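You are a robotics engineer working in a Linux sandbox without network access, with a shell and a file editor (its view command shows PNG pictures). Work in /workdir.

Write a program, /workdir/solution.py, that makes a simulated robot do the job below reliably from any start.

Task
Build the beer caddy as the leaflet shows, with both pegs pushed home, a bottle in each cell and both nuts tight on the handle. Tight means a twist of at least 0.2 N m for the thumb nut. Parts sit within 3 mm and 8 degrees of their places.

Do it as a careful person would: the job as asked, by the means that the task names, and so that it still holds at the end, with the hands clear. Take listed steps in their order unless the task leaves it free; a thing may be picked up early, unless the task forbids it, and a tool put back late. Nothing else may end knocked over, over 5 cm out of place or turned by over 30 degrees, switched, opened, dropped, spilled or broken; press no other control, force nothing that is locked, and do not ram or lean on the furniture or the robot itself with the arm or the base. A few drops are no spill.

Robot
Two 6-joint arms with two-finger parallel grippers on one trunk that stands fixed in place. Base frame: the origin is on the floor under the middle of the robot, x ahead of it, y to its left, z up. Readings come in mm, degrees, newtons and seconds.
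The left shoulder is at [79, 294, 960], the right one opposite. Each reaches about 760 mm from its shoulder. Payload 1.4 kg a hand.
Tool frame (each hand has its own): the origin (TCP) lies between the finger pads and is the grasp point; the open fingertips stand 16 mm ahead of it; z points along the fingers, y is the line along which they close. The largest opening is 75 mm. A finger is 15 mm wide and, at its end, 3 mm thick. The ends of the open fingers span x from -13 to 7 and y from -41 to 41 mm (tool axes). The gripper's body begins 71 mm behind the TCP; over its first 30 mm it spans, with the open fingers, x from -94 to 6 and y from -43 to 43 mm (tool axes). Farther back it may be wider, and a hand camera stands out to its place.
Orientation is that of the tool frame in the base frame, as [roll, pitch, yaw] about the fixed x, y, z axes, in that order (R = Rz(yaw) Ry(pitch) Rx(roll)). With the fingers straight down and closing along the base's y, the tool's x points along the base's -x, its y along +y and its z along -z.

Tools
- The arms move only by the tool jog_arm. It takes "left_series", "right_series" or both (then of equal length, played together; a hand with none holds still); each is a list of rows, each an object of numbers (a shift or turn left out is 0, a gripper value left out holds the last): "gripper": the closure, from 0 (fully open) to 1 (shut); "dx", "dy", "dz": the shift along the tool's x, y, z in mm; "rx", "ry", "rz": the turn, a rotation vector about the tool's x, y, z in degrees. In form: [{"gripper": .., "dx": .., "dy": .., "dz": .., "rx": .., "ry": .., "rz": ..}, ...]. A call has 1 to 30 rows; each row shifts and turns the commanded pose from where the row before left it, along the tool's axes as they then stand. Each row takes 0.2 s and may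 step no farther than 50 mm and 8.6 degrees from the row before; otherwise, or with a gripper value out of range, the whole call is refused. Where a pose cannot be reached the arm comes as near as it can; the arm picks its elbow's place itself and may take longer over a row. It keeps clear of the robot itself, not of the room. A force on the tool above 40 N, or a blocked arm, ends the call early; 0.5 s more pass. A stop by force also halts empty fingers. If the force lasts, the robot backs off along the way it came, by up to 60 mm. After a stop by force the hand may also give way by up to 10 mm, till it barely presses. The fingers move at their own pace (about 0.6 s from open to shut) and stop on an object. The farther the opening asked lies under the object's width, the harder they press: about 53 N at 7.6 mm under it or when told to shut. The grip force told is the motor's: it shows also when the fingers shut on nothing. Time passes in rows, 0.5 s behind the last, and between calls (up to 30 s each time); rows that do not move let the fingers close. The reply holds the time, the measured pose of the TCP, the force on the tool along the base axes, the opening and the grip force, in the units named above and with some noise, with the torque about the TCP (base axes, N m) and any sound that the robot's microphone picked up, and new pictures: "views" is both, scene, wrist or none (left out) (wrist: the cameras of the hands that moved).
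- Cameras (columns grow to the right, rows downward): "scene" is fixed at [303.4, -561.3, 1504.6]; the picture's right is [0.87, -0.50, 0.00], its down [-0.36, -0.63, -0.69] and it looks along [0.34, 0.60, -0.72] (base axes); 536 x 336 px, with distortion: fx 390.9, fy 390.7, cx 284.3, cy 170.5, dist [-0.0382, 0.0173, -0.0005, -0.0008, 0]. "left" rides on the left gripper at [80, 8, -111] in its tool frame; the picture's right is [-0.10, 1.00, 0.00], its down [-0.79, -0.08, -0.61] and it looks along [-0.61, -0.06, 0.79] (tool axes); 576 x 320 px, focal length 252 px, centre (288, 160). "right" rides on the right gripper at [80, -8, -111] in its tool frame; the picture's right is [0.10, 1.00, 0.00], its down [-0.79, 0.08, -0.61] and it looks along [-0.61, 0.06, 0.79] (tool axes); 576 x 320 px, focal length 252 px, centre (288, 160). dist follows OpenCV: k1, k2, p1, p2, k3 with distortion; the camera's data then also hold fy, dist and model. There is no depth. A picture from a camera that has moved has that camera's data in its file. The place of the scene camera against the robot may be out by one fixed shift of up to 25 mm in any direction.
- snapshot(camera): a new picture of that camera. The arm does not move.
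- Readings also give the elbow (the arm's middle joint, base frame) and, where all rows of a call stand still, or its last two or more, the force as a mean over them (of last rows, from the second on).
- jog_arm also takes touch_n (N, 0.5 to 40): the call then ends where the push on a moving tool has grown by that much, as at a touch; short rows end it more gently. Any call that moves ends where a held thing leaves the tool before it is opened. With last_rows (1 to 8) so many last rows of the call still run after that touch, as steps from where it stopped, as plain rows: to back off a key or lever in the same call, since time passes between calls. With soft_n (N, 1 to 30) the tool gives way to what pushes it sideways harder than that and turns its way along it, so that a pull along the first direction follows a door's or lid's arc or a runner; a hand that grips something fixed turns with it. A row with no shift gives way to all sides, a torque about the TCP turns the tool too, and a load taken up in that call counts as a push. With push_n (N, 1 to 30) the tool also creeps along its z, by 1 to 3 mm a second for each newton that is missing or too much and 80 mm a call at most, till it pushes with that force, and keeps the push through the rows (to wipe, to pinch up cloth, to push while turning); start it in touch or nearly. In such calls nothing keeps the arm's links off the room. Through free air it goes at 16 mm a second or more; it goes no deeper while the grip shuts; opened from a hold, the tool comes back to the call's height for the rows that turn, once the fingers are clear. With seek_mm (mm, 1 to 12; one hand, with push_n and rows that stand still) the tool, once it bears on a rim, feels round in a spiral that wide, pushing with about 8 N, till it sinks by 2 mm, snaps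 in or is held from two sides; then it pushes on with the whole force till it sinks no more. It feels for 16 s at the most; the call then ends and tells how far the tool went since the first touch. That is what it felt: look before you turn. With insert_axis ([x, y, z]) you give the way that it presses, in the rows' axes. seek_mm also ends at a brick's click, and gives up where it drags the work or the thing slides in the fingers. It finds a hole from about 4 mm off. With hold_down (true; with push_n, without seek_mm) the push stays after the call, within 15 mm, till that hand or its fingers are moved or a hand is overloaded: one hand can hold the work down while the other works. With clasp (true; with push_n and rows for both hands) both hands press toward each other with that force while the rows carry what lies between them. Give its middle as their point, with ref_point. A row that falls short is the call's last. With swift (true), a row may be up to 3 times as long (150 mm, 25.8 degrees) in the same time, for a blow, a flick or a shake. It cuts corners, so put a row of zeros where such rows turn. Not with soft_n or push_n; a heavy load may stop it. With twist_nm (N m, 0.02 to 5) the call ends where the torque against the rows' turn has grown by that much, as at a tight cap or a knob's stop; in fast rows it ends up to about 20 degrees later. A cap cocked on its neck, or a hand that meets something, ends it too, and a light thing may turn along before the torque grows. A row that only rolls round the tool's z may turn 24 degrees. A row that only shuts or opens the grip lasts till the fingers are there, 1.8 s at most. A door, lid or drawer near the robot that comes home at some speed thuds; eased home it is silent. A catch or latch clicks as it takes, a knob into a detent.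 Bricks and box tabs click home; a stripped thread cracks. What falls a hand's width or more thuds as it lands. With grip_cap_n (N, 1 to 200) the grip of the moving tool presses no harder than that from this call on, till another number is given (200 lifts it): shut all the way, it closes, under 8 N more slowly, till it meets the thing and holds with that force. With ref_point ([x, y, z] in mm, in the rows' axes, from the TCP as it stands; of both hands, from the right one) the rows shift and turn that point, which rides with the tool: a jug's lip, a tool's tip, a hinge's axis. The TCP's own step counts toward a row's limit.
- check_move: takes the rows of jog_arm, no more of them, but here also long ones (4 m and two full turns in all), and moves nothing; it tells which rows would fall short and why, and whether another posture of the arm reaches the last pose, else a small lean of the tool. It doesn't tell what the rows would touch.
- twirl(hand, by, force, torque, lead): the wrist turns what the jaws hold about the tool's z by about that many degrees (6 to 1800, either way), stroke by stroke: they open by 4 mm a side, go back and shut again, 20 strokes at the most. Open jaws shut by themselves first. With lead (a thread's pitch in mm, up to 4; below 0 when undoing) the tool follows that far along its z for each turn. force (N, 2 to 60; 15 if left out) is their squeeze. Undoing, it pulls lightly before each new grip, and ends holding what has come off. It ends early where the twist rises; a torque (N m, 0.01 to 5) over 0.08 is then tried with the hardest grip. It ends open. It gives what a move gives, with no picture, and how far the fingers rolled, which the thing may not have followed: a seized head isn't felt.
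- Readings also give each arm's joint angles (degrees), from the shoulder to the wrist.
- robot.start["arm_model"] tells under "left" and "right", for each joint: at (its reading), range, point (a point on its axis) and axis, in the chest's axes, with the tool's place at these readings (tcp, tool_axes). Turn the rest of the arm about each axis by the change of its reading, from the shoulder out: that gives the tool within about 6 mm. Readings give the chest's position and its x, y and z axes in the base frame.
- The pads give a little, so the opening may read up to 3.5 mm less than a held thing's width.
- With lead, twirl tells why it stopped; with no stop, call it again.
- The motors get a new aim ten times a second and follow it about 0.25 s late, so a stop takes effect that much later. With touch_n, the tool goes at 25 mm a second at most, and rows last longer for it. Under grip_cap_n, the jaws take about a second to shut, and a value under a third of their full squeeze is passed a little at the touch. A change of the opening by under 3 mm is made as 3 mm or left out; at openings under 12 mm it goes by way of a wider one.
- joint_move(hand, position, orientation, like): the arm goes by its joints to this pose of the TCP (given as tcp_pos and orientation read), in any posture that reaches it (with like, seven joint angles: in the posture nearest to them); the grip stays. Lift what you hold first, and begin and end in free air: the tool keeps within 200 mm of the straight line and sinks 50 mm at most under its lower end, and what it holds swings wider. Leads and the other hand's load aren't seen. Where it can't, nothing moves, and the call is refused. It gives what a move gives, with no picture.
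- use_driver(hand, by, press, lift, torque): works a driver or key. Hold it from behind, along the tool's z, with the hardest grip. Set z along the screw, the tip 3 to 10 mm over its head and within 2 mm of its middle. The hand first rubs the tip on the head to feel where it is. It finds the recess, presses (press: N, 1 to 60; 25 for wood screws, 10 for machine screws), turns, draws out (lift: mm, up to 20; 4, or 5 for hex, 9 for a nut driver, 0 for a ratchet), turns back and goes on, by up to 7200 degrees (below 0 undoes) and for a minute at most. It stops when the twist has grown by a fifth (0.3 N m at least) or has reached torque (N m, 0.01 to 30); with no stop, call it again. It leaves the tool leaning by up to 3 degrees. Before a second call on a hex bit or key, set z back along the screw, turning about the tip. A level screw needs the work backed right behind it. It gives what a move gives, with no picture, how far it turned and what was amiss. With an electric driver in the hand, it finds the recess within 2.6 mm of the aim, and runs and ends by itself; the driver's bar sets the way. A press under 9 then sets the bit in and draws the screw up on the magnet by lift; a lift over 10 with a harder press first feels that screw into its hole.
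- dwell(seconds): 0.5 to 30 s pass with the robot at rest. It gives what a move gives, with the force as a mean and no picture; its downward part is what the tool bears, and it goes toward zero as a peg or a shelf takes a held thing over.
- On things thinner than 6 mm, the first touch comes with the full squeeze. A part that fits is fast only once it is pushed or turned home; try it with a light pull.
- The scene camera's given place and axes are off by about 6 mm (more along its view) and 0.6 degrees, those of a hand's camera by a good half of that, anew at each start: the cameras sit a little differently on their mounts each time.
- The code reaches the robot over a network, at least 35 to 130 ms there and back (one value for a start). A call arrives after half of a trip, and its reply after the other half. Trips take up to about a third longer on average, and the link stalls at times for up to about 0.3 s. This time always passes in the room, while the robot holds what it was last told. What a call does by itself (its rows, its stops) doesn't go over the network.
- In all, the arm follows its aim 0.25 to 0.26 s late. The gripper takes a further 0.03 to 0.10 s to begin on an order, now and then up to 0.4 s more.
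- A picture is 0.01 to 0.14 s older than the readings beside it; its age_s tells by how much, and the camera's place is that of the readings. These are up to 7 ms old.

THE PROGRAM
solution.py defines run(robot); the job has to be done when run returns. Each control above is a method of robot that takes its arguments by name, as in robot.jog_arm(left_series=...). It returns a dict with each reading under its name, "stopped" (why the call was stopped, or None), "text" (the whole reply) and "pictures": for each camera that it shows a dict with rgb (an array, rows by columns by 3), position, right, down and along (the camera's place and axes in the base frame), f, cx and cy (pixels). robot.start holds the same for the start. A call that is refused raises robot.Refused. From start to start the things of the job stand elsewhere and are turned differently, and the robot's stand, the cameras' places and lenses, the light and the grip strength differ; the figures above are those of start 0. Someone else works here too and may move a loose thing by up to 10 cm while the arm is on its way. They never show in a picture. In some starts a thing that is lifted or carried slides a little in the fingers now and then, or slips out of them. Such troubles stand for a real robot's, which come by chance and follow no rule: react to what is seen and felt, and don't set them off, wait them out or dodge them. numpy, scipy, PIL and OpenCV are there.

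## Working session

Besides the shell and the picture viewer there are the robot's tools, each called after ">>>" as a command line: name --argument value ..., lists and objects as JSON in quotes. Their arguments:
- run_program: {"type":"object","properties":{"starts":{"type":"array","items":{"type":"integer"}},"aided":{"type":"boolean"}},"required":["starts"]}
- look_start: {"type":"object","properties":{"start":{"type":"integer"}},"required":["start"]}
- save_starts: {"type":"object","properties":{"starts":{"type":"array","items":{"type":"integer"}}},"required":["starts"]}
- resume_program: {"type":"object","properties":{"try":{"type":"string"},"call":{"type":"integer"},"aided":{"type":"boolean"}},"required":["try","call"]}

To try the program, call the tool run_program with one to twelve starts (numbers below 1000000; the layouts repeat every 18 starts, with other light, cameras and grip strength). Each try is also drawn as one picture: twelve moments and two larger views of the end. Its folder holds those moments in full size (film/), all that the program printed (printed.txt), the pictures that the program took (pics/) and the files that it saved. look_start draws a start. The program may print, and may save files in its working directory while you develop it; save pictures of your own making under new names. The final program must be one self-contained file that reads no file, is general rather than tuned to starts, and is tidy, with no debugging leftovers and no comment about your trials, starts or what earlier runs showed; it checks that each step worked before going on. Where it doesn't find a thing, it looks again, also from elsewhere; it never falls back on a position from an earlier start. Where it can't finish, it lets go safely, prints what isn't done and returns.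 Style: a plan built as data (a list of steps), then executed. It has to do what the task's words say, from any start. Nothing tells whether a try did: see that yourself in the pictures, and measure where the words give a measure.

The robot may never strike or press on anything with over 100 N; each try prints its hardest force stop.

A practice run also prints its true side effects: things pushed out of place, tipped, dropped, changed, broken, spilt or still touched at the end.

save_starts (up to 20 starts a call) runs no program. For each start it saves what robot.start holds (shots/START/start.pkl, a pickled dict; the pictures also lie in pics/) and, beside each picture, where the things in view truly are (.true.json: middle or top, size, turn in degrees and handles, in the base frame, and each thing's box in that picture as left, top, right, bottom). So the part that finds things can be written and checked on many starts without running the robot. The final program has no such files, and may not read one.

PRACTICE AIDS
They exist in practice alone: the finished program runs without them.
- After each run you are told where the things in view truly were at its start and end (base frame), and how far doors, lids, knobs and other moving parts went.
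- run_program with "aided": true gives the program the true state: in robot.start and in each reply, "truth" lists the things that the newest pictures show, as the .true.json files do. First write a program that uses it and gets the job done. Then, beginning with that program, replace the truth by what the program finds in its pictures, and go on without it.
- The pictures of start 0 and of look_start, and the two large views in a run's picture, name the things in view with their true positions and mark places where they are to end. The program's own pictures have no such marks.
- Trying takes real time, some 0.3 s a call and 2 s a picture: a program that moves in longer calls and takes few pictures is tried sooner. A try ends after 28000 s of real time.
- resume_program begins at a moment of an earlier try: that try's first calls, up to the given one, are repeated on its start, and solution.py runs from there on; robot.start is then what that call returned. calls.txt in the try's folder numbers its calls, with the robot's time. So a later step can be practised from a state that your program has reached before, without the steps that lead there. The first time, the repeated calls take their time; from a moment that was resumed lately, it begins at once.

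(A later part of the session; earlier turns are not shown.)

```bash
cd /workdir && ls && wc -l src/*.py dev/*.py && cat build.py && cat src/p8*.py
```

```text
__pycache__
an1.py
armmodel.py
base0.py
build.py
cal1.pkl
cal1.py
cal2.pkl
cal2.py
cal3.py
cal_shapes.py
core.py
crop.py
dev
ed.py
f1.py
f2.py
f3.py
f4.py
g1.py
g2.py
g3.py
g4.py
g5.py
g6.py
g7.py
g8.py
k1.py
k2.py
k3.py
k4.py
k5.py
k6.py
k7.py
kin0.py
lay.py
lg.sh
m2.py
m3.py
m4.py
m5.py
mk
mock.py
mont.py
pics
res.sh
runs
sh.py
shots
solution.py
src
start0
t1.py
t2.py
t3.py
t4.py
t5.py
t6.py
t7.py
t8.py
t9.py
tr.py
up.py
v
   197 src/p1_geometry.py
   205 src/p2_shapes.py
   211 src/p3_sight.py
   234 src/p4_world.py
   227 src/p5_finding.py
   288 src/p6_planning.py
   148 src/p7_motion.py
   262 src/p8_handling.py
   230 src/p9_bench.py
   182 src/pa_fitting.py
    65 src/pb_finishing.py
    24 src/pc_plan.py
     3 dev/cfg.py
     7 dev/e1.py
     8 dev/e2.py
     7 dev/e3.py
     7 dev/e4.py
    18 dev/e5.py
    19 dev/e6.py
    35 dev/fine.py
   102 dev/log.py
  2479 total
import glob,sys
src=''.join(open(f).read() for f in sorted(glob.glob('/workdir/src/p*.py')))
open('/workdir/core.py','w').write(src)
if len(sys.argv)>1:
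    if sys.argv[1]=='final': open('/workdir/solution.py','w').write(src)
    else: open('/workdir/solution.py','w').write(src+'\n\n'+''.join(open('/workdir/dev/'+a+'.py').read()+'\n' for a in sys.argv[1:]))


# ---------------------------------------------------------------- how each part is held and where it goes

def pinch(x, y, tip_z, yaw, pitch):
    """The tool's pose that has the pads' ends at (x, y) and the lowest fingertip at tip_z."""
    turn = pointing(yaw, pitch)
    place = np.array([x, y, 0.0]) - 9 * turn[:, 2]
    place[2] = tip_z - (FINGER_TIP @ turn.T)[:, 2].min()
    return frame(place, turn)


def peg_pinch(yaw, pitch):
    """One finger on the end of the peg's head, the other on its shoulder, just over the shaft."""
    return backed(frame((-19.25, 0, 0), pointing(yaw, pitch)), 20.5)


def peg_push(dip, swing, roll):
    """The foremost spot of the shut fingertips on the end of the peg's head."""
    turn = rot("x", swing) @ pointing(0, 90 - dip) @ rot("z", roll)
    ahead = SHUT_TIP @ turn[0]
    return frame((-30, 0, 0) - turn @ SHUT_TIP[ahead > ahead.max() - 0.8].mean(0), turn)


# width: between the fingers; play: how much wider they open; rise: the lift that frees the part;
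# turns: the turns about z that leave it the same; grips: (cost, the tool's pose in the part's frame);
# spares: more grips, which serve only to move it about on the bench.
Handling = namedtuple("Handling", "width play rise turns grips spares", defaults=[[]])
ROUND = tuple(range(0, 360, 15))
SHUT_TIP = np.vstack([FINGER_TIP[:4], FINGER_TIP[:4] * [1, -1, 1]])
HANDLING = {
    "floor": Handling(19.6, 8, 0, (0, 180), [
        (pitch / 100, pinch(82.2, 0, 10, yaw, pitch)) for yaw in (90, 270) for pitch in (10, 25, 38, 48)]),
    "end board": Handling(12, 18, 45, (0,), [
        (pitch / 100, pinch(0, 0, 172, yaw, pitch)) for yaw in (90, 270) for pitch in (25, 35, 45, 55, 70, 85)]),
    "peg": Handling(21.5, 14, 35, (0,), [
        (abs(pitch - 32) / 60, peg_pinch(yaw, pitch)) for yaw in (90, 270) for pitch in (10, 20, 30, 40)], [
        (0.3 + pitch / 100, pinch(-19.25, 0, -6, yaw, pitch)) for yaw in (0, 180) for pitch in (10, 28, 43)]),
    "push": Handling(0, 0, 0, (0,), [
        (dip / 40 + abs(swing) / 150, peg_push(dip, swing, roll))
        for dip in (40, 55, 68) for swing in (-40, -20, 0, 20, 40) for roll in range(-135, 136, 45)]),
    "slat": Handling(8, 16, 40, (0, 180), [
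        (abs(pitch - 15) / 60, pinch(-x, 0, 57, 0, pitch)) for pitch, x in ((0, 44), (10, 28), (20, 12), (27, 0))]),
    "notched divider": Handling(6, 16, 40, (0, 180), [
        (pitch / 60, pinch(x, 0, 57, 0, pitch)) for pitch in (0, 10, 20, 30) for x in (-20, 20)]),
    "forked divider": Handling(6, 16, 40, (0, 180), [
        (pitch / 60, pinch(-x, 0, 51, 0, pitch)) for pitch, x in ((0, 44), (10, 28), (20, 12))]),
    "bottle": Handling(30, 20, 35, ROUND, [
        (abs(pitch - 45) / 100, pinch(0, 0, 150, 0, pitch)) for pitch in (30, 45, 60, 72)]),
    "handle": Handling(26, 18, 35, (0, 180), [
        (pitch / 100, pinch(0, 0, 3, 0, pitch)) for pitch in (5, 15, 25, 35, 43)], [
        (0.6 + pitch / 100, pinch(x, 0, 3, 0, pitch)) for x in (-50, 50) for pitch in (10, 28, 43)]),
    "nut": Handling(25, 18, 35, ROUND, [
        (pitch / 60, pinch(0, 0, 3, 0, pitch)) for pitch in (5, 15, 25, 35, 43)]),
}

# A place on the caddy: the part's pose in the floor's frame, the way in which it goes in, how far
# from its place it first meets the caddy, how far from its place it is let go, and the hands for it.
Seat = namedtuple("Seat", "kind pose way entry release hands", defaults=[HANDS])
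BOARD_SEATS = [Seat("end board", flat(66 * end, 0, 4, 90 + 90 * end), -UP, 20, 0) for end in (-1, 1)]
PEG_SEAT = Seat("peg", flat(-83.5, 0, 14), np.array([1, 0, 0]), 38.5, 22, ["right"])
PUSHES = [Seat("push", flat(83.5 * end, 0, 14, 90 + 90 * end), np.array([-end, 0, 0]), 14, 0, [hand])
          for end, hand in zip((1, -1), HANDS)]
SLAT_SEATS = [Seat("slat", flat(0, 64.6 * side, 24), -UP, 84, 0) for side in (-1, 1)]
NOTCHED_SEAT = Seat("notched divider", flat(0, 0, 16, 90), -UP, 80, 0)
FORKED_SEAT = Seat("forked divider", flat(0, 0, 24), -UP, 64, 48)
BOTTLE_SEATS = [Seat("bottle", flat(31.5 * end, 31.8 * side, 24), -UP, 72, 0) for side in (-1, 1) for end in (-1, 1)]
HANDLE_SEAT = Seat("handle", flat(0, 0, 209), -UP, 32, 0)
NUT_SEATS = [Seat("nut", flat(66 * end, 0, 225), -UP, 16, 0) for end in (-1, 1)]

# One way to do half of a move: the tool's poses, and the part's pose with the turn that was chosen.
Half = namedtuple("Half", "cost blockers pose tools")
Move = namedtuple("Move", "cost hand thing grip take give")


def short_of(seat, mm):
    """The part's pose, in the floor's frame, while it has still so far to go."""
    return shifted(seat.pose, -mm * seat.way)


def best_half(room, poses, tools_for, margin=4.0):
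    """The cheapest of some like poses of a part; tools_for gives the tool's poses for one of them."""
    def spare(pose):
        return min(joint_room(room.world.joints_to(room.hand, tool)) for tool in tools_for(pose))

    def twist(pose):
        joints = room.world.joints_to(room.hand, tools_for(pose)[0])
        return (abs(joints[5]) + abs(joints[4] - 90)) / 300

    best = Half(np.inf, [], None, None)
    for pose in sorted((pose for pose in poses if spare(pose) >= margin - 1.5), key=twist):
        if twist(pose) + 0.45 < best.cost:
            cost, blockers = room.judge(tools_for(pose), margin)
            best = min(best, Half(cost + twist(pose), blockers, pose, tools_for(pose)), key=lambda half: half.cost)
    return best


def alike(kind, pose):
    return [pose @ flat(0, 0, 0, turn) for turn in HANDLING[kind].turns]


def on_bench(room, kind, pose, grip):
    """The best way to take a part from this pose with this grip, or to set it down there."""
    rise = HANDLING[kind].rise
    return best_half(room, alike(kind, pose), lambda at: [backed(at @ grip), at @ grip, raised(at @ grip, rise)])


def on_caddy(room, floor, seat, grip, margin=4.0):
    """The best way to lead a part to its seat with this grip."""
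    def tools_for(pose):
        tools = [floor @ shifted(pose, -mm * seat.way) @ grip
                 for mm in (seat.entry + 20, (seat.entry + seat.release) / 2, seat.release)]
        return tools + [backed(tools[-1], 25)]

    return best_half(room, alike(seat.kind, seat.pose), tools_for, margin)


def gripper_room(world, hand, kind, **room):
    handling = HANDLING[kind]
    return Room(world, hand, handling.width + handling.play, loaded=False, others=(), **room)


def stock(world, kind):
    """The parts of a kind that are not yet on the caddy."""
    return [thing for thing in world.all(kind) if thing.seat is None]


def moves_to(world, seat, floor_pose, things, **room):
    """The ways to take one of these things to a seat, cheapest first; for None, only the way in counts."""
    moves = []
    for hand in seat.hands:
        space = gripper_room(world, hand, seat.kind, **room)
        for cost, grip in HANDLING[seat.kind].grips:
            give = on_caddy(space, floor_pose, seat, grip)
            for thing in things if give.cost < np.inf else ():
                space.overlook(thing)
                take = Half(0, [], None, []) if thing is None else on_bench(space, seat.kind, world.pose(thing), grip)
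                space.overlook(None)
                blockers = [blocker for blocker in give.blockers if blocker is not thing]
                total = cost + take.cost + give.cost - 3 * (len(give.blockers) - len(blockers))
                moves.append(Move(total, hand, thing, grip, take, give._replace(blockers=blockers)))
    return sorted((move for move in moves if move.cost < np.inf), key=lambda move: move.cost)


def rehearse(world, floor, site, seats):
    """Seat by seat, the moves that there would be if the caddy stood at a site with nothing loose about."""
    caddy = members(world, floor)
    built = [(thing.shape, site @ inv(world.pose(floor)) @ world.pose(thing)) for thing in caddy if thing.kind != "peg"]
    gone = caddy + [thing for thing in world.things if is_loose(thing)]
    for seat in seats:
        racked = [thing for thing in stock(world, seat.kind) if thing not in gone]
        moves = moves_to(world, seat, site, racked or [None], ignore=gone, extra=built)
        yield moves
        gone = gone + [move.thing for move in moves[:1]]
        if seat.kind not in ("peg", "push"):
            built = built + [(SHAPES[seat.kind], site @ seat.pose)]


def hand_bodies(hand, kind, tools):
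    handling = HANDLING[kind]
    return [(shape, tool @ pose) for tool in tools
            for shape, pose in gripper_bodies(hand, handling.width + handling.play)]


def sites_for(world, floor, seats):
    """Places for the caddy, best first, from which most of the next seats can be served."""
    caddy, now, found = members(world, floor), world.pose(floor), []
    others = [thing for thing in world.things if thing not in caddy]
    solids, loose = Solids([(thing.shape, world.pose(thing)) for thing in others]), list(map(is_loose, others))
    nearest, rack = max(world.bench[0, 3] + WORKTOP[0, 0] + 85, 350), world.bench[1, 3]

    def judge(place):
        site = flat(max(place[0], nearest), min(place[1], rack - 212), BENCH_Z, place[2])
        close = solids.gaps(apply(site, skin(floor.shape, 11.0))) < 14
        if not (close & ~np.array(loose)).any():
            costs = [moves[0].cost for moves in itertools.takewhile(len, rehearse(world, floor, site, seats))]
            cost = sum(costs) + 4 * (len(seats) - len(costs)) + 3 * (len(costs) < len(seats)) + 0.3 * close.sum()
            if costs:
                found.append((cost + norm(site[:3, 3] - now[:3, 3]) / 300, (*site[:2, 3], place[2]), site))

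    for turn in range(150):
        if turn < 24 or len(found) < 4:
            width = 1 + turn / 40
            judge([nearest + 15, rack - 240, 122] + width * world.random.uniform(-1, 1, 3) * [40, 50, 20])
    for _ in range(24 * bool(found)):
        best = sorted(found, key=lambda entry: entry[0])[world.random.integers(min(2, len(found)))]
        judge(best[1] + world.random.normal(size=3) * [12, 12, 5])
    return [site for *_, site in sorted(found, key=lambda entry: entry[0])]


def slides_to(world, floor, site):
    """The ways to slide the caddy to a site, held by a board or by the wall beyond an empty mortise."""
    caddy, now, moves = members(world, floor), world.pose(floor), []
    boards = [thing for thing in caddy if thing.kind == "end board"]
    others = [thing for thing in world.things if thing not in caddy]
    solids = Solids([(thing.shape, world.pose(thing)) for thing in others])
    points = np.vstack(skins([(thing.shape, inv(now) @ world.pose(thing)) for thing in caddy]))
    shift, turn = site[:3, 3] - now[:3, 3], wrap(yaw_of(site) - yaw_of(now))
    turns = [turn + more for more in ((-360, 0, 360) if boards else (-180, 0, 180))
             if abs(turn + more) < (230 if boards else 130)]
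    for turn, lead in itertools.product(turns, (1.0, 2.0, 0.5)):
        path = [frame(now[:3, 3] + share ** (1 / lead) * shift, rot("z", share * turn) @ now[:3, :3])
                for share in np.linspace(0, 1, 13)]
        gaps = np.array([solids.gaps(apply(pose, points)) for pose in path])
        swept = [thing for thing, gap in zip(others, gaps.T) if gap[1:].min() < min(12, gap[0] - 1)]
        if not all(map(is_loose, swept)):
            continue
        for hand, thing in itertools.product(HANDS, boards or [floor]):
            room = gripper_room(world, hand, thing.kind, ignore=caddy)
            alone = gripper_room(world, hand, thing.kind, ignore=others + [thing])
            for (cost, grip), held in itertools.product(HANDLING[thing.kind].grips, alike(thing.kind, world.pose(thing))):
                tools = [pose @ inv(now) @ held @ grip for pose in path]
                tools = [backed(tools[0])] + tools + [backed(tools[-1])]
                reach, blockers = room.judge(tools)
                rolls = [world.joints_to(hand, tool)[5] for tool in tools]
                if reach < np.inf and alone.judge(tools[:2])[0] < np.inf and np.abs(np.diff(rolls)).max() < 60:
                    blockers = blockers + [blocker for blocker in swept if blocker not in blockers]
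                    cost += reach + 3 * len(swept) + abs(turn) / 200 + 0.1 * (lead != 1)
                    moves.append(Move(cost, hand, thing, grip, Half(0, blockers, held, tools), Half(0, [], path, tools)))
    return sorted(moves, key=lambda move: move.cost)


def takes_of(room, thing, pose):
    """The first halves of all moves by which a hand can take a thing from a pose on the bench."""
    handling = HANDLING[thing.kind]
    return [Move(cost + take.cost, room.hand, thing, grip, take, None) for cost, grip in handling.grips + handling.spares
            for take in [on_bench(room, thing.kind, pose, grip)] if take.cost < np.inf]


def parking_for(world, thing, taboo, uses, needed):
    """A move that sets a thing down clear of the taboo bodies, where one of its later moves can take it.

    uses are those moves; needed tells that the thing is moved for their sake alone, if only
    to where their hand can fetch it. Of a thing that is in a hand, only the second half counts."""
    kind, pose, random = thing.kind, world.pose(thing), world.random
    rooms = {hand: gripper_room(world, hand, kind, ignore=[thing]) for hand in HANDS}
    takes = [Move(0, hand, thing, inv(thing.pose), None, None) for hand in HANDS if world.held(hand) is thing]
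    takes = takes or [move for hand in HANDS for move in takes_of(rooms[hand], thing, pose)]
    takes.sort(key=lambda move: move.cost)
    strangers = [hand for hand in HANDS if any(use.hand == hand for use in uses) and all(move.hand != hand for move in takes)]
    things, taboo = Solids(rooms["left"].bodies[:-1]), Solids(list(taboo) + [(TRUNK, frame())])
    points, (low, high) = skin(thing.shape, 11.0), WORKTOP + [(25, 0), (0, 0)]
    best, tried = Move(np.inf, *[None] * 5), 0
    for turn in range(4000 * bool(takes)):
        spot = world.bench @ flat(*random.uniform(low, high), -points[:, 2].min(), random.uniform(0, 360))
        placed = apply(spot, points)
        if (apply(inv(world.bench), placed)[:, 0].min() < low[0] or things.gaps(placed).min() < 32 - turn / 250
                or taboo.gaps(placed).min() < 14):
            continue
        gives = [move._replace(cost=move.cost + give.cost + norm(spot[:3, 3] - pose[:3, 3]) / 1000, give=give)
                 for move in takes[:8] if move.cost + 0.9 < best.cost
                 for give in [on_bench(rooms[move.hand], kind, spot, move.grip)] if not give.blockers]
        move = min(gives, key=lambda move: move.cost, default=best)
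        if move.cost + 0.45 < best.cost:
            later = [use.cost - uses[0].cost + on_bench(rooms[use.hand], kind, spot, use.grip).cost for use in uses[:6]]
            later += [3.5 + relay.cost for hand in strangers for relay in takes_of(rooms[hand], thing, spot)]
            best = min(best, move._replace(cost=move.cost + min(later + [np.inf if needed else 5.0])),
                       key=lambda move: move.cost)
        tried += 1
        if tried > 80 and best.cost < np.inf or tried > 600:
            break
    return best if best.cost < np.inf else None
```

```bash
cd /workdir && cat src/p9*.py src/pb*.py src/pc*.py
```

```text
# ---------------------------------------------------------------- work on the bench

GRIPPED = np.array([1.2, 0.25, 1.2, 0.4, 1.2, 0.4])  # doubt about a part in the fingers, along the tool's axes
GRID = lift(np.mgrid[WORKTOP[0, 0] + 15:WORKTOP[1, 0]:24, WORKTOP[0, 1]:WORKTOP[1, 1]:24].reshape(2, -1).T, 2, 12)
TURNING_SPACE = Shape().prism(ring(135, 16), 2, 0, 100, PALE, edges=False).finish()


class Bench:
    """Finds, takes, moves and sets down things."""

    def __init__(self, robot):
        self.arms = Arms(robot)
        self.world = self.arms.world
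        self.unseen, self.vain_looks = np.ones(len(GRID)), 0
        self.reserved, self.uses = [], {}
        views = {hand: View(robot.start["pictures"][hand]) for hand in HANDS}
        for hand in HANDS:
            self.look(hand, view=views[hand])
        find_missing(self.world, "left", views["left"])

    @property
    def floor(self):
        return self.world.all("floor")[0]

    def look(self, hand, watched=(), view=None):
        world = self.world
        scores = absorb(world, hand, view or self.arms.picture(hand), watched)
        if world.bench is not None:
            camera, points = world.pose(world.camera[hand]), apply(world.bench, GRID)
            nearness = np.minimum(300 / np.linalg.norm(points - camera[:3, 3], axis=1), 1) ** 2
            self.unseen *= 1 - 0.8 * nearness * Outlook(world, hand).shown(camera, points)
        return scores

    def view_from(self, hand, choices, watched=()):
        """Looks from the first of some sets of joint angles to which there is a way."""
        for joints in choices[:16:5]:
            try:
                self.arms.travel(hand, joints)
            except NoWay:
                continue
            return self.look(hand, watched)
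        return {}

    def rest(self, hand):
        pose = frame((265, 320 * side_of(hand), 1050), pointing(-25 * side_of(hand), 18))
        joints = self.world.joints_to(hand, pose)
        if norm(joints - self.world.joints[hand]) > 8 and not self.world.held(hand):
            self.arms.travel(hand, joints)
            self.look(hand)

    def make_room(self, hand):
        """Takes the other arm out of the way; if this one hems it in, this one goes first."""
        try:
            self.rest(other(hand))
        except NoWay:
            self.arms.withdraw(hand)
            self.rest(hand)
            self.rest(other(hand))

    def reach(self, hand, tools, opening=None):
        """Takes the tool to the first of some poses, with the other arm clear of them all."""
        world = self.world
        joints = [world.joints_to(hand, tool) for tool in tools]
        space = Room(world, hand, opening)
        passed = [*np.linspace(world.joints[hand], joints[0], 8), *joints]
        if min(space.gaps(angles)[space.other_arm].min() for angles in passed) < 30:
            self.make_room(hand)
        try:
            self.arms.travel(hand, joints[0], opening)
        except NoWay:
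            self.make_room(hand)
            self.arms.travel(hand, joints[0], opening)

    def find(self, kind):
        """Looks about, first where it has seen least, while parts are missing; longest for the needed kind."""
        world = self.world
        while missing(world):
            lacking = world.bench is None or not world.all("floor") or (kind in SHAPES and not stock(world, kind))
            if self.vain_looks >= (30 if lacking else 10):
                if lacking:
                    raise Trouble("not found: " + ", ".join(sought.members[-1][0] for sought in missing(world)))
                return
            points, known = apply(AHEAD if world.bench is None else world.bench, GRID), len(world.things)
            free = [hand for hand in HANDS if not world.held(hand)]
            weights = {hand: self.unseen * soft(side_of(hand) * points[:, 1] + 60, 50) for hand in free}
            hand = max(free, key=lambda hand: weights[hand].sum() * world.random.uniform(0.6, 1))
            self.unseen **= 0.75
            self.view_from(hand, Outlook(world, hand).on_points(points, weights[hand] ** 2))
            self.vain_looks = (self.vain_looks + 1) * (len(world.things) <= known)

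    def lose(self, thing):
        """Gives up a thing's place; it will be looked for, first round where it was."""
        away = np.linalg.norm(apply(self.world.bench, GRID) - self.world.pose(thing)[:3, 3], axis=1)
        self.unseen, self.vain_looks = np.maximum(self.unseen, 0.15 + np.exp(-(away / 120) ** 2)), 0
        if thing in self.world.things:
            self.world.things.remove(thing)

    def confirm(self, hand, thing):
        """Looks at a thing that is about to be taken, allowing that it may have been moved."""
        world, view = self.world, self.arms.picture(hand)
        loose = thing.parent is None
        for width in (1, 7):
            if loose:
                world.loosen(thing, ON_BENCH * [width, width, 1, 1, 1, 1.5 * width])
            agreement, outline = self.look(hand, [thing], view).get(thing, (1, 0))
            if thing in world.things and (agreement > 0.5 or outline < 5 or not loose):
                return
            if thing not in world.things:
                break
        self.lose(thing)
        self.look(hand, view=view)
        raise Changed(f"the {thing.kind} is not where it was")

    def grasp(self, move):
        """Shuts the fingers on the thing of a move."""
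        world, arms, hand, thing = self.world, self.arms, move.hand, move.thing
        handling = HANDLING[thing.kind]
        turn = inv(world.pose(thing)) @ min(alike(thing.kind, world.pose(thing)),
                                            key=lambda pose: norm(difference(pose, move.take.pose)[1]))
        self.reach(hand, move.take.tools, handling.width + handling.play)
        for mm in (20, 0):
            self.confirm(hand, thing)
            tool = world.pose(thing) @ turn @ move.grip
            shift, twist = difference(move.take.tools[1], tool)
            if norm(shift) > 9 or norm(twist) > 9:
                raise Changed(f"the {thing.kind} has been moved")
            arms.line(hand, *([backed(tool, 42)] * (mm > 0)), backed(tool, mm), mm=8 if mm else 4, free=mm > 0)
        arms.settle(hand, tool, 2.0, 2)
        width = arms.grip(hand, 0)
        if not handling.width - 5 < width < handling.width + 2:
            arms.grip(hand, handling.width + handling.play)
            arms.line(hand, backed(arms.tool(hand), 45))
            raise Changed(f"the fingers shut to {width:.1f} mm instead of holding the {thing.kind}")
        return turn

    def take(self, move):
        """Takes a thing and lifts it free."""
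        world, arms, hand, thing = self.world, self.arms, move.hand, move.thing
        turn = self.grasp(move)
        shift, twist = difference(frame(), inv(arms.tool(hand)) @ world.pose(thing) @ turn @ move.grip)
        pose = frame(shift * [1, 0, 1], from_rotvec(twist * [0, 1, 0])) @ inv(move.grip)
        world.put(thing, world.tool[hand], pose, EXACT)
        world.loosen(thing, GRIPPED, arms.tool(hand))
        arms.line(hand, raised(arms.tool(hand), HANDLING[thing.kind].rise), mm=6, free=False)
        self.look(hand)

    def let_go(self, hand, kind):
        self.arms.grip(hand, HANDLING[kind].width + HANDLING[kind].play)
        self.arms.withdraw(hand)

    def set_down(self, move):
        world, arms, hand, thing = self.world, self.arms, move.hand, move.thing
        spot = move.give.pose
        self.reach(hand, [raised(spot, HANDLING[thing.kind].rise) @ inv(thing.pose), *move.give.tools])
        world.loosen(thing, SLID, arms.tool(hand))
        self.look(hand)
        arms.line(hand, raised(spot, 8) @ inv(thing.pose), mm=8)
        arms.line(hand, raised(spot, -1.5) @ inv(thing.pose), mm=3, free=False)
        there = world.pose(thing)
        world.put(thing, None, flat(*there[:2, 3], spot[2, 3], yaw_of(there)), ON_BENCH * [3, 3, 1, 1, 1, 4])
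        self.let_go(hand, thing.kind)
        self.look(hand, [thing])

    def park(self, thing, taboo=(), uses=None, depth=0):
        """Moves a thing out of the way, or to where one of the given moves can take it."""
        later, needed = uses or self.uses.get(thing.kind, []), uses is not None
        move = (parking_for(self.world, thing, self.reserved + list(taboo), later, needed)
                or parking_for(self.world, thing, taboo, later, needed))
        if move is None:
            raise NoWay(f"there is no place to which the {thing.kind} can be moved")
        if move.take and move.take.blockers and depth < 3:
            bodies = hand_bodies(move.hand, thing.kind, move.take.tools)
            return self.park(move.take.blockers[0], list(taboo) + bodies, depth=depth + 1)
        if move.take:
            self.take(move)
        self.set_down(move)

    def reserve(self, site, seats):
        """Notes the space that the caddy and the hands will need, and the grips that suit its seats."""
        self.reserved, self.uses = [(TURNING_SPACE, site)], {}
        for seat, moves in zip(seats, rehearse(self.world, self.floor, site, seats)):
            for move in moves[:1]:
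                self.reserved += hand_bodies(move.hand, seat.kind, move.give.tools[::2] + move.take.tools[:2])
            self.uses[seat.kind] = sorted(self.uses.get(seat.kind, []) + moves[:4], key=lambda move: move.cost)

    def rename_ends(self):
        """Turns the floor's frame end for end; nothing moves."""
        world, floor = self.world, self.floor
        parts = members(world, floor)[1:]
        for part in parts:
            world.attach(part, None)
        floor.pose = floor.pose @ flat(0, 0, 0, 180)
        for part in parts:
            world.attach(part, floor)

    def slide(self, move):
        """Slides the caddy along the path of a move."""
        world, arms, hand, floor = self.world, self.arms, move.hand, self.floor
        self.grasp(move)
        in_hand, path = inv(arms.tool(hand)) @ world.pose(floor), move.give.pose
        try:
            arms.line(hand, *(pose @ inv(path[0]) @ world.pose(floor) @ inv(in_hand) for pose in path[1:]), mm=9, free=False)
        finally:
            there = arms.tool(hand) @ in_hand
            flip = 180 * (move.thing is floor and yaw_of(there) < 0)
            world.put(floor, None, flat(*there[:2, 3], BENCH_Z, yaw_of(there) + flip), ON_BENCH * [4, 4, 1, 1, 1, 3])
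            self.let_go(hand, move.thing.kind)
        self.look(hand)

    def move_caddy(self, seats, later=()):
        """Brings the caddy to where the arms can serve the next seats, clearing its path first."""
        world = self.world
        self.find("floor")
        sites = sites_for(world, self.floor, seats)
        site = next((site for site in sites[:16] if slides_to(world, self.floor, site)), None)
        if site is None:
            raise NoWay("there is no place for the caddy that the arms can reach")
        self.reserve(site, list(seats) + list(later))
        for _ in range(10):
            self.find("floor")
            moves = slides_to(world, self.floor, site)
            if not moves:
                break
            if not moves[0].take.blockers:
                return self.slide(moves[0])
            taboo = hand_bodies(moves[0].hand, moves[0].thing.kind, moves[0].take.tools[::2])
            self.park(moves[0].take.blockers[0], taboo + [(self.floor.shape, pose) for pose in moves[0].give.pose])
        raise Changed("the caddy's path is not free")


# ---------------------------------------------------------------- pressing parts home and tightening the nuts

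class Builder(Fitter):
    """Adds the steps that need force."""

    def push(self, seats, things, most):
        """Pushes with shut fingers, a hand for each seat, until nothing gives to a force of most (N)."""
        world, arms, moves = self.world, self.arms, []
        for seat in seats:
            moves += moves_to(world, seat, world.pose(self.floor), [None], ignore=things)[:1]
        if len(moves) < len(seats):
            self.move_caddy(seats)
            raise Changed("the hands had no room to push")
        for move in moves:
            if move.give.blockers:
                self.park(move.give.blockers[0], hand_bodies(move.hand, "push", move.give.tools))
                raise Changed(f"a {move.give.blockers[0].kind} was in the way")

        def tool(seat, move, togo):
            return world.pose(self.floor) @ short_of(seat, togo) @ move.grip

        for seat, move in zip(seats, moves):
            if move is moves[0]:
                self.reach(move.hand, [tool(seat, move, togo) for togo in (seat.entry + 20, 0)], 0)
            else:
                arms.travel(move.hand, world.joints_to(move.hand, tool(seat, move, seat.entry + 20)), 0)
            for _ in range(2):
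                self.look(move.hand)
                arms.settle(move.hand, tool(seat, move, seat.entry + 14), 1.5, 2)
        spots = [apply(inv(move.grip), (-30, 0, 0)) for move in moves]
        ways = [world.pose(self.floor)[:3, :3] @ seat.way for seat in seats]
        force, togo, trims = 1.0, np.inf, np.zeros((len(seats), 3))
        while force < most and togo > -12:
            errors = np.array([apply(tool(seat, move, 0), spot) - apply(arms.tool(move.hand), spot)
                               for seat, move, spot in zip(seats, moves, spots)])
            along = (errors * ways).sum(1)
            trims = np.clip(trims + 0.4 * (errors - along[:, None] * ways), -5, 5)
            before, togo = togo, along.mean()
            force += min(most / 3, 4.0) * (before - togo < 1.5)
            arms.send({move.hand: arms.steer(
                move.hand, [world.joints_to(move.hand, shifted(tool(seat, move, togo - 3), trim))] * 3, [(spot, force * way)] * 3)[0]
                for seat, move, spot, way, trim in zip(seats, moves, spots, ways, trims)})
        arms.send({move.hand: list(np.linspace(arms.aim[move.hand], world.joints[move.hand], 8)) for move in moves})
        self.touched()
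        for move, way in zip(moves, ways):
            arms.line(move.hand, shifted(arms.tool(move.hand), -12 * way), mm=4, free=False)
        return [move.hand for move in moves]

    def turn_round(self, seats):
        """Turns the caddy end for end, so that the right hand gets at the other peg's hole."""
        if any(thing.kind == "peg" and thing.pose[0, 3] < 0 for thing in members(self.world, self.floor)):
            self.rename_ends()
        self.move_caddy(seats[:-7], seats[-7:])

    def push_pegs(self, seats):
        """Both hands push on the pegs' heads, against each other."""
        world = self.world
        pegs = sorted(world.all("peg"), key=lambda peg: -peg.pose[0, 3])
        self.push(PUSHES, pegs, 20.0)
        for peg, seat in zip(pegs, PUSHES):
            world.put(peg, self.floor, short_of(seat, 1), spread(3, 0.3, z=0.3, tilt=0.7, yaw=0.5))
            self.arms.withdraw(seat.hands[0])
            self.look(seat.hands[0], [peg])


# ---------------------------------------------------------------- the plan

# A step: its title, what does it, and the seats that it serves; the action also gets the seats of the later steps.
Step = namedtuple("Step", "title action seats")
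PLAN = [
    Step("slide the floor within reach of both arms", lambda builder, seats: builder.move_caddy(seats[:3], seats[3:]), []),
    *(Step("stand an end board in the floor", Builder.add, [seat]) for seat in BOARD_SEATS),
    Step("start the first peg", Builder.add, [PEG_SEAT]),
    Step("turn the caddy round", Builder.turn_round, []),
    Step("start the second peg", Builder.add, [PEG_SEAT]),
    Step("push both pegs home", Builder.push_pegs, PUSHES),
    *(Step("slide a slat into the grooves", Builder.add, [seat]) for seat in SLAT_SEATS),
    Step("stand the notched divider in its slot", Builder.add, [NOTCHED_SEAT]),
    Step("cross it with the forked divider", Builder.add, [FORKED_SEAT]),
    *(Step("put a bottle into a cell", Builder.add, [seat]) for seat in BOTTLE_SEATS),
    Step("lay the handle over the studs", Builder.add, [HANDLE_SEAT]),
    *(Step("screw a nut tight", Builder.add, [seat]) for seat in NUT_SEATS),
]


def seats_from(number):
    return [seat for step in PLAN[number:] for seat in step.seats]
```

```bash
cd /workdir && cat src/pa*.py src/p7*.py
```

```text
# ---------------------------------------------------------------- leading parts into their seats

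# How a part is led in. It goes corner first: lead is that corner. profile has rows of (mm still to go,
# dip of the x side, dip of the y side, yaw), from where it is let go back to where it sets out;
# gates are where it may catch on a rim.
Course = namedtuple("Course", "lead profile gates")
COURSES = {
    "end board": Course((6, 40, 0), [(0, 0, 0, 0), (8, 0, 0, 0), (17, 6, 3, 0), (40, 6, 3, 0)], (20,)),
    "peg": Course((0, 0, 0), [(22, 0, 0, 0), (58, 0, 0, 0)], (38.5,)),
    "slat": Course((64.5, 4, 0), [(0, 0, 0, 0), (70, 0, 0, 0), (79, 1.5, 7, 0), (104, 1.5, 7, 0)], (84,)),
    "notched divider": Course((59.5, 3, 0), [(0, 0, 0, 0), (1, 0, 0, 0), (6, 1.2, 7, 0), (14, 1.2, 7, 0),
                                             (66, 1.2, 0, 0), (76, 1.2, 0, 16), (100, 1.2, 0, 16)], (80, 8)),
    "forked divider": Course((0, 3, 32), [(23, 0, 5.5, 0), (69, 0, 5.5, 0), (80, 0, 5.5, 28), (100, 0, 5.5, 46)], (64, 32)),
    "bottle": Course((27, 0, 0), [(0, 0, 0, 0), (54, 0, 0, 0), (62, 3, 0, 0), (92, 3, 0, 0)], (72, 64)),
    "handle": Course((66, 0, 0), [(0, 0, 0, 0), (20, 0, 0, 0), (27, 1.5, 0, 0), (52, 1.5, 0, 0)], (32,)),
    "nut": Course((0, 0, 0), [(16, 0, 0, 0), (36, 0, 0, 0)], (16,)),
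}
MATTERS = {"peg": [1, 1, 1, 0, 0, 0], "nut": [1, 1, 1, 0.3, 0.3, 0], "bottle": [0.6, 0.6, 0.6, 0.6, 0.6, 0]}
WOBBLE = np.array([0.15, 0.15, 0.03, 0.15, 0.5, 0.1])  # of a board in its mortise, along its own axes


class Way:
    """The poses, in the floor's frame, through which a part goes to its seat."""

    def __init__(self, seat, pose, signs=(1, 1, 1)):
        self.seat, self.home, self.signs, self.course = seat, pose, np.array(signs), COURSES[seat.kind]
        self.lead = np.array(self.course.lead) * [*signs[:2], 1]
        self.levels, *self.angles = np.array(self.course.profile, float).T
        self.start, self.end = self.levels[-1], self.levels[0]

    def pose(self, togo, shift=np.zeros(3), swing=0.0):
        dip_x, dip_y, yaw = self.signs * [np.interp(togo, self.levels, column) for column in self.angles]
        dipped = frame(self.lead, rot("z", swing) @ rot("y", dip_x) @ rot("x", -dip_y)) @ frame(-self.lead)
        return shifted(self.home @ flat(0, 0, 0, yaw) @ dipped, shift - togo * self.seat.way)

    def togo(self, pose):
        return float((apply(self.home, self.lead) - apply(pose, self.lead)) @ self.seat.way)


class Fitter(Bench):
    """Brings parts to the caddy and fits them."""

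    def on_floor(self, thing):
        return inv(self.world.pose(self.floor)) @ self.world.pose(thing)

    def tool_to(self, thing, pose):
        """The tool's pose that has a held thing at a pose in the floor's frame."""
        return self.world.pose(self.floor) @ pose @ inv(thing.pose)

    def touched(self):
        """Allows that a touch has shifted the caddy and rocked its boards."""
        unsettle(self.world, self.floor, 0.7)
        for thing in members(self.world, self.floor):
            if thing.kind == "end board":
                self.world.loosen(thing, WOBBLE, self.world.pose(thing))

    def best_way(self, hand, thing, seat):
        """Of the like ways in which a held thing may go in, the one that leaves the arm most room."""
        world, room = self.world, gripper_room(self.world, hand, seat.kind)
        home = on_caddy(room, world.pose(self.floor), seat, inv(thing.pose), 1.0).pose
        if home is None:
            raise NoWay(f"the {hand} hand can't bring the {seat.kind} to its place as it holds it")

        def cost(way):
            joints = [world.joints_to(hand, self.tool_to(thing, way.pose(togo))) for togo in way.levels]
            return sum(4 / max(joint_room(q) + 2, 0.1) + 6 / max(room.clearance(q) + 2, 0.1) for q in joints)

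        return min((Way(seat, home, signs) for signs in itertools.product((1, -1), repeat=3)), key=cost)

    def doubt_of(self, thing, point):
        """How far off (mm) a thing may stand from where it is thought to be on the caddy; also what counts in that."""
        weights = np.array([1, 1, 0.6, 0.3, 0.3, 0.8]) * MATTERS.get(thing.kind, 1)
        return np.sqrt(np.diag(self.world.doubt(thing, self.floor, point)) @ weights ** 2 / 3), weights

    def watch(self, hand, thing, way):
        """Looks until it is known closely how a held thing stands to the caddy; gives the hand that sees it best."""
        world, eye = self.world, hand
        tools = [self.tool_to(thing, way.pose(togo)) for togo in (way.seat.entry, way.end)]
        others = [world.joints[hand]] + [world.joints_to(hand, tool) for tool in tools + [backed(tools[-1])]]
        self.look(hand, [thing])
        for _ in range(4):
            point = apply(world.pose(thing), way.lead)
            doubt, weights = self.doubt_of(thing, point)
            if doubt < 0.3:
                break
            eye = other(hand)
            views = Outlook(world, eye, others=others).on_pair(thing, members(world, self.floor), point, weights)
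            self.view_from(eye, views, [thing])
        return eye

    def lead_to(self, hand, thing, way, togo, free=True):
        """Moves a held thing along its way, without force."""
        levels = np.linspace(way.togo(self.on_floor(thing)), togo, 5)[1:]
        self.arms.line(hand, *(self.tool_to(thing, way.pose(level)) for level in levels), mm=6, free=free)

    def press(self, hand, thing, way, steps):
        """Leads a held thing through steps of (mm to go, shift, swing, force); gives how far it has yet to go."""
        world, turn = self.world, self.world.pose(self.floor)[:3, :3]
        point = thing.pose[:3, 3]
        joints = [world.joints_to(hand, self.tool_to(thing, way.pose(*step[:3]))) for step in steps]
        self.arms.send({hand: self.arms.steer(hand, joints, [(point, turn @ step[3]) for step in steps])[0]})
        return way.togo(self.on_floor(thing))

    def lead_in(self, hand, thing, way):
        """Advances a held thing, feeling round wherever it catches; tells whether it got to its place."""
        seat, still = way.seat, np.zeros(3)
        across = np.linalg.svd(seat.way[None])[2][1:]
        togo, stride, effort = way.togo(self.on_floor(thing)), 4.0, 0
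        while effort < 6:
            if togo < way.end + 1.5:
                return True
            goal = max([togo - stride, way.end] + [gate - 4 for gate in way.course.gates if gate < togo - 1])
            if effort == 0:
                levels = np.linspace(togo, goal, int((togo - goal) / 3) + 3)[1:]
                steps = [(level, still, 0, 0.5 * seat.way) for level in levels]
            else:
                goal, force = max(togo - 2, way.end), (1 + 0.3 * effort) * seat.way
                steps = [(goal, 0.6 * effort * side, 0.4 * effort * np.sin(0.3 * turn), force + 0.25 * effort * side)
                         for turn in range(1, 21) for side in [ring(1, 8)[turn % 8] @ across]]
                steps += [(goal, still, 0, force)]
            before, togo = togo, self.press(hand, thing, way, steps + steps[-1:])
            went = before - togo > max(0.5 * (before - goal), 2 if effort else 0)
            stride, effort = (min(2 * stride, 20), 0) if went else (4.0, effort + 1)
        return togo < way.end + 1.5

    def fit(self, hand, thing, seat, enter):
        """Carries a held thing to its seat, lines it up by eye and has it entered there."""
        world, arms = self.world, self.arms
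        way = self.best_way(hand, thing, seat)
        tools = [self.tool_to(thing, way.pose(togo)) for togo in (way.start, seat.entry, way.end)]
        self.reach(hand, tools + [backed(tools[-1])])
        for _ in range(3):
            world.loosen(thing, SLID, arms.tool(hand))
            eye = self.watch(hand, thing, way)
            for gap in (8, 3):
                self.lead_to(hand, thing, way, seat.entry + gap)
                self.look(eye, [thing])
            arms.settle(hand, self.tool_to(thing, way.pose(seat.entry + 2)), 0.8)
            done = enter(hand, thing, way)
            self.touched()
            if done:
                return way
            self.lead_to(hand, thing, way, way.start, free=False)
        raise Changed(f"the {thing.kind} does not go into its place")

    def leave(self, hand, thing, way):
        """Lets go of a thing at its seat."""
        pose = way.pose(way.end) if thing.kind == "peg" else way.home
        self.world.put(thing, self.floor, pose, spread(0.3, z=0.5, tilt=0.7, yaw=0.3) + 1.5 * np.abs([*way.seat.way, 0, 0, 0]))
        thing.seat = way.seat
        self.let_go(hand, thing.kind)
        for eye in HANDS:
            self.look(eye, [thing])

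    def fetch(self, seats):
        """Takes a part for the first of the seats; loose things are put out of its way, the caddy is moved if need be."""
        world, seat = self.world, seats[0]
        for _ in range(12):
            self.find(seat.kind)
            site, things = world.pose(self.floor), stock(world, seat.kind)
            moves = moves_to(world, seat, site, things)
            if moves and not moves[0].take.blockers + moves[0].give.blockers:
                self.take(moves[0])
                return moves[0].hand
            uses = moves_to(world, seat, site, [None], ignore=things)
            if moves:
                tools = moves[0].take.tools + moves[0].give.tools
                self.park((moves[0].take.blockers + moves[0].give.blockers)[0], hand_bodies(moves[0].hand, seat.kind, tools))
            elif uses and is_loose(things[0]):
                self.park(min(things, key=lambda thing: norm(world.pose(thing)[:2, 3] - arm_base(uses[0].hand)[:2])), uses=uses)
            else:
                self.move_caddy(seats)
        raise NoWay(f"no way was found to bring the {seat.kind} to its place")

    def add(self, seats, enter=None):
        """Fits a part to the first of the seats."""
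        holders = [hand for hand in HANDS if self.world.held(hand)]
        hand = holders[0] if holders else self.fetch(seats)
        thing = self.world.held(hand)
        self.leave(hand, thing, self.fit(hand, thing, seats[0], enter or self.lead_in))


# ---------------------------------------------------------------- moving the arms

STIFFNESS = np.array([1.4, 1.4, 1.4, 0.175, 0.175, 0.175])  # N m for each degree that a joint trails its aim
FRICTION = np.array([0.27, 0.15, 0.1, 0.52, 0.44, 0.41])  # degrees by which it trails when it bears nothing
BEARING = np.array([0.0, 0.077, 0.06, 0.2, 0.05, 0.02])  # further degrees for each N m that it bears
WEIGHTS = {"bottle": 3.5, "end board": 1.4, "nut": 0.5, "slat": 0.4, "handle": 0.4,
           "notched divider": 0.3, "forked divider": 0.3, "peg": 0.05}  # N


def torques(places, axes, point, force):
    return np.cross(axes, point - places) @ force / 1000


def own_weight(tool, places, axes):
    """The torques with which the joints hold up the arm itself."""
    links = [((places[1] + places[2]) / 2, 12.8, 2), ((places[2] + places[3]) / 2, 9.8, 3),
             (places[4], 5.9, 4), (apply(tool, [-30, 0, -110]), 8.8, 6)]
    return sum(torques(places, axes, point, weight * UP) * (np.arange(6) < joints) for point, weight, joints in links)


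def eased(count):
    shares = np.arange(1, count + 1) / count
    return shares ** 2 * (3 - 2 * shares)


def stretch(start, end, mm, degrees=3.0):
    """Poses from one to another, no farther apart than so many mm and degrees."""
    shift, turn = difference(start, end)
    count = int(max(norm(shift) / mm, norm(turn) / degrees)) + 1
    return [between(start, end, share) for share in np.arange(1, count + 1) / count]


def row(before, after):
    step = inv(before) @ after
    return dict(zip(("dx", "dy", "dz", "rx", "ry", "rz"), map(float, (*step[:3, 3], *to_rotvec(step[:3, :3])))))


class Arms:
    """Turns wanted poses into rows for the robot, and keeps the world up with the readings."""

    def __init__(self, robot):
        self.robot, self.world, self.reply = robot, World(), robot.start
        self.world.read(robot.start)
        self.aim = dict(self.world.joints)
        self.sag = {hand: np.array([0, -0.2, 0, 0, 0, 0]) for hand in HANDS}

    def tool(self, hand):
        return self.world.pose(self.world.tool[hand])

    def force(self, hand):
        return np.array(self.reply[hand + "_ft_force"])

    def commands(self, hand, aims):
        """The commanded poses from now on through these aims; a step too long for one row is split."""
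        poses = [tool_at(hand, self.aim[hand])]
        for joints in aims:
            poses += stretch(poses[-1], tool_at(hand, joints), 49.5, 8.5)
        return poses

    def send(self, aims, opening=None, **options):
        """Plays each hand's list of aims, and keeps track of where the commands have got to."""
        series = {hand: self.commands(hand, joints) for hand, joints in aims.items()}
        count = max(map(len, series.values()))
        extra = {} if opening is None else {"gripper": float(np.clip(1 - opening / 75, 0, 1))}
        for first in range(0, count - 1, 30):
            part = {hand: (poses + poses[-1:] * count)[first:min(first + 31, count)] for hand, poses in series.items()}
            self.reply = self.robot.jog_arm(
                **{hand + "_series": [row(*step) | extra for step in zip(poses, poses[1:])] for hand, poses in part.items()},
                **options)
            self.world.read(self.reply)
            short = re.search(r"\(row (\d+): ([^;]*); short by ([\d.]+) mm", self.reply["text"])
            for hand, poses in part.items():
                pose = poses[-1]
                if short:
                    before, after = poses[int(short[1]) - 1:][:2]
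                    pose = between(after, before, min(float(short[3]) / max(norm(difference(before, after)[0]), 0.1), 1))
                self.aim[hand] = self.world.joints[hand] if self.reply["stopped"] else joints_for(hand, pose)
            if self.reply["stopped"]:
                raise Stopped(f"an arm was stopped: {self.reply['stopped']}")
            if short:
                raise NoWay(short[2])

    def steer(self, hand, way, pushes=None):
        """Aims that make the joints pass through the angles of a way in spite of load and friction.

        pushes: for each of them, a point in the tool's frame and the force (N) to be exerted there.
        Also gives the way in which each joint went last."""
        aims, now, ways, held = [], self.world.joints[hand], np.zeros(6), self.world.held(hand)
        for number, joints in enumerate(way):
            moving = np.abs(joints - now) > 0.05
            ways, now = np.where(moving, np.sign(joints - now), ways), np.where(moving, joints, now)
            tool, places, axes = chain(hand, joints)
            loads = [] if pushes is None else [pushes[number]]
            if held:
                loads.append((apply(held.pose, held.shape.corners.mean(0) * [1, 1, 0.8]), WEIGHTS[held.kind] * UP))
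            load = sum(torques(places, axes, apply(tool, point), force) for point, force in loads)
            friction = FRICTION + BEARING * np.abs(own_weight(tool, places, axes) + load)
            aims.append(joints + self.sag[hand] + load / STIFFNESS + ways * friction)
        return aims, ways

    def follow(self, hand, way, opening=None, free=True):
        """Leads the joints along a way; in free air, this also tells how they sag."""
        aims, ways = self.steer(hand, list(way) + [way[-1]])
        self.send({hand: aims}, opening)
        if free and way[-1][2] > 42:
            self.sag[hand] = self.sag[hand] + 0.3 * np.abs(ways) * np.clip(way[-1] - self.world.joints[hand], -0.6, 0.6)

    def line(self, hand, *tools, mm=10.0, opening=None, free=True):
        """Moves the tool in straight lines through these poses, by so many mm a row."""
        corners = (self.tool(hand),) + tools
        poses = [pose for start, end in zip(corners, tools) for pose in stretch(start, end, mm, 0.3 * mm)]
        self.follow(hand, [self.world.joints_to(hand, pose) for pose in poses], opening, free)

    def settle(self, hand, tool, within=1.2, tries=3):
        """Nudges the tool until it is so near to a pose."""
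        for _ in range(tries):
            shift, turn = difference(self.tool(hand), tool)
            if norm(shift) < within and norm(turn) < 0.6 * within:
                return
            self.line(hand, tool, mm=3)

    def travel(self, hand, joints, opening=None):
        """Goes to these joint angles by a free way."""
        widest = max(self.world.opening[hand], opening or 0)
        corners = Room(self.world, hand, widest).way(self.world.joints[hand], joints)
        speed, way = 0.6 if self.world.held(hand) else 0.9, []
        for start, end in zip(corners, corners[1:]):
            poses = [tool_at(hand, angles) for angles in np.linspace(start, end, 9)]
            steps = [difference(a, b) for a, b in zip(poses, poses[1:])]
            rows = 8 * max(max(norm(shift) / 49, norm(turn) / 8.4) for shift, turn in steps) / speed
            way += list(start + np.outer(eased(int(1.4 * rows) + 2), end - start))
        self.follow(hand, way, opening)

    def withdraw(self, hand):
        """Draws the hand straight out from among the things."""
        way = Room(self.world, hand).way_out(self.world.joints[hand])
        if way:
            self.follow(hand, way, free=False)

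    def grip(self, hand, opening, **options):
        """Opens or shuts the fingers where the hand stands; gives the opening that they have reached."""
        self.send({hand: [self.aim[hand]] * 2}, opening, **options)
        return self.world.opening[hand]

    def picture(self, hand):
        return View(self.robot.snapshot(camera=hand)["pictures"][hand])
```

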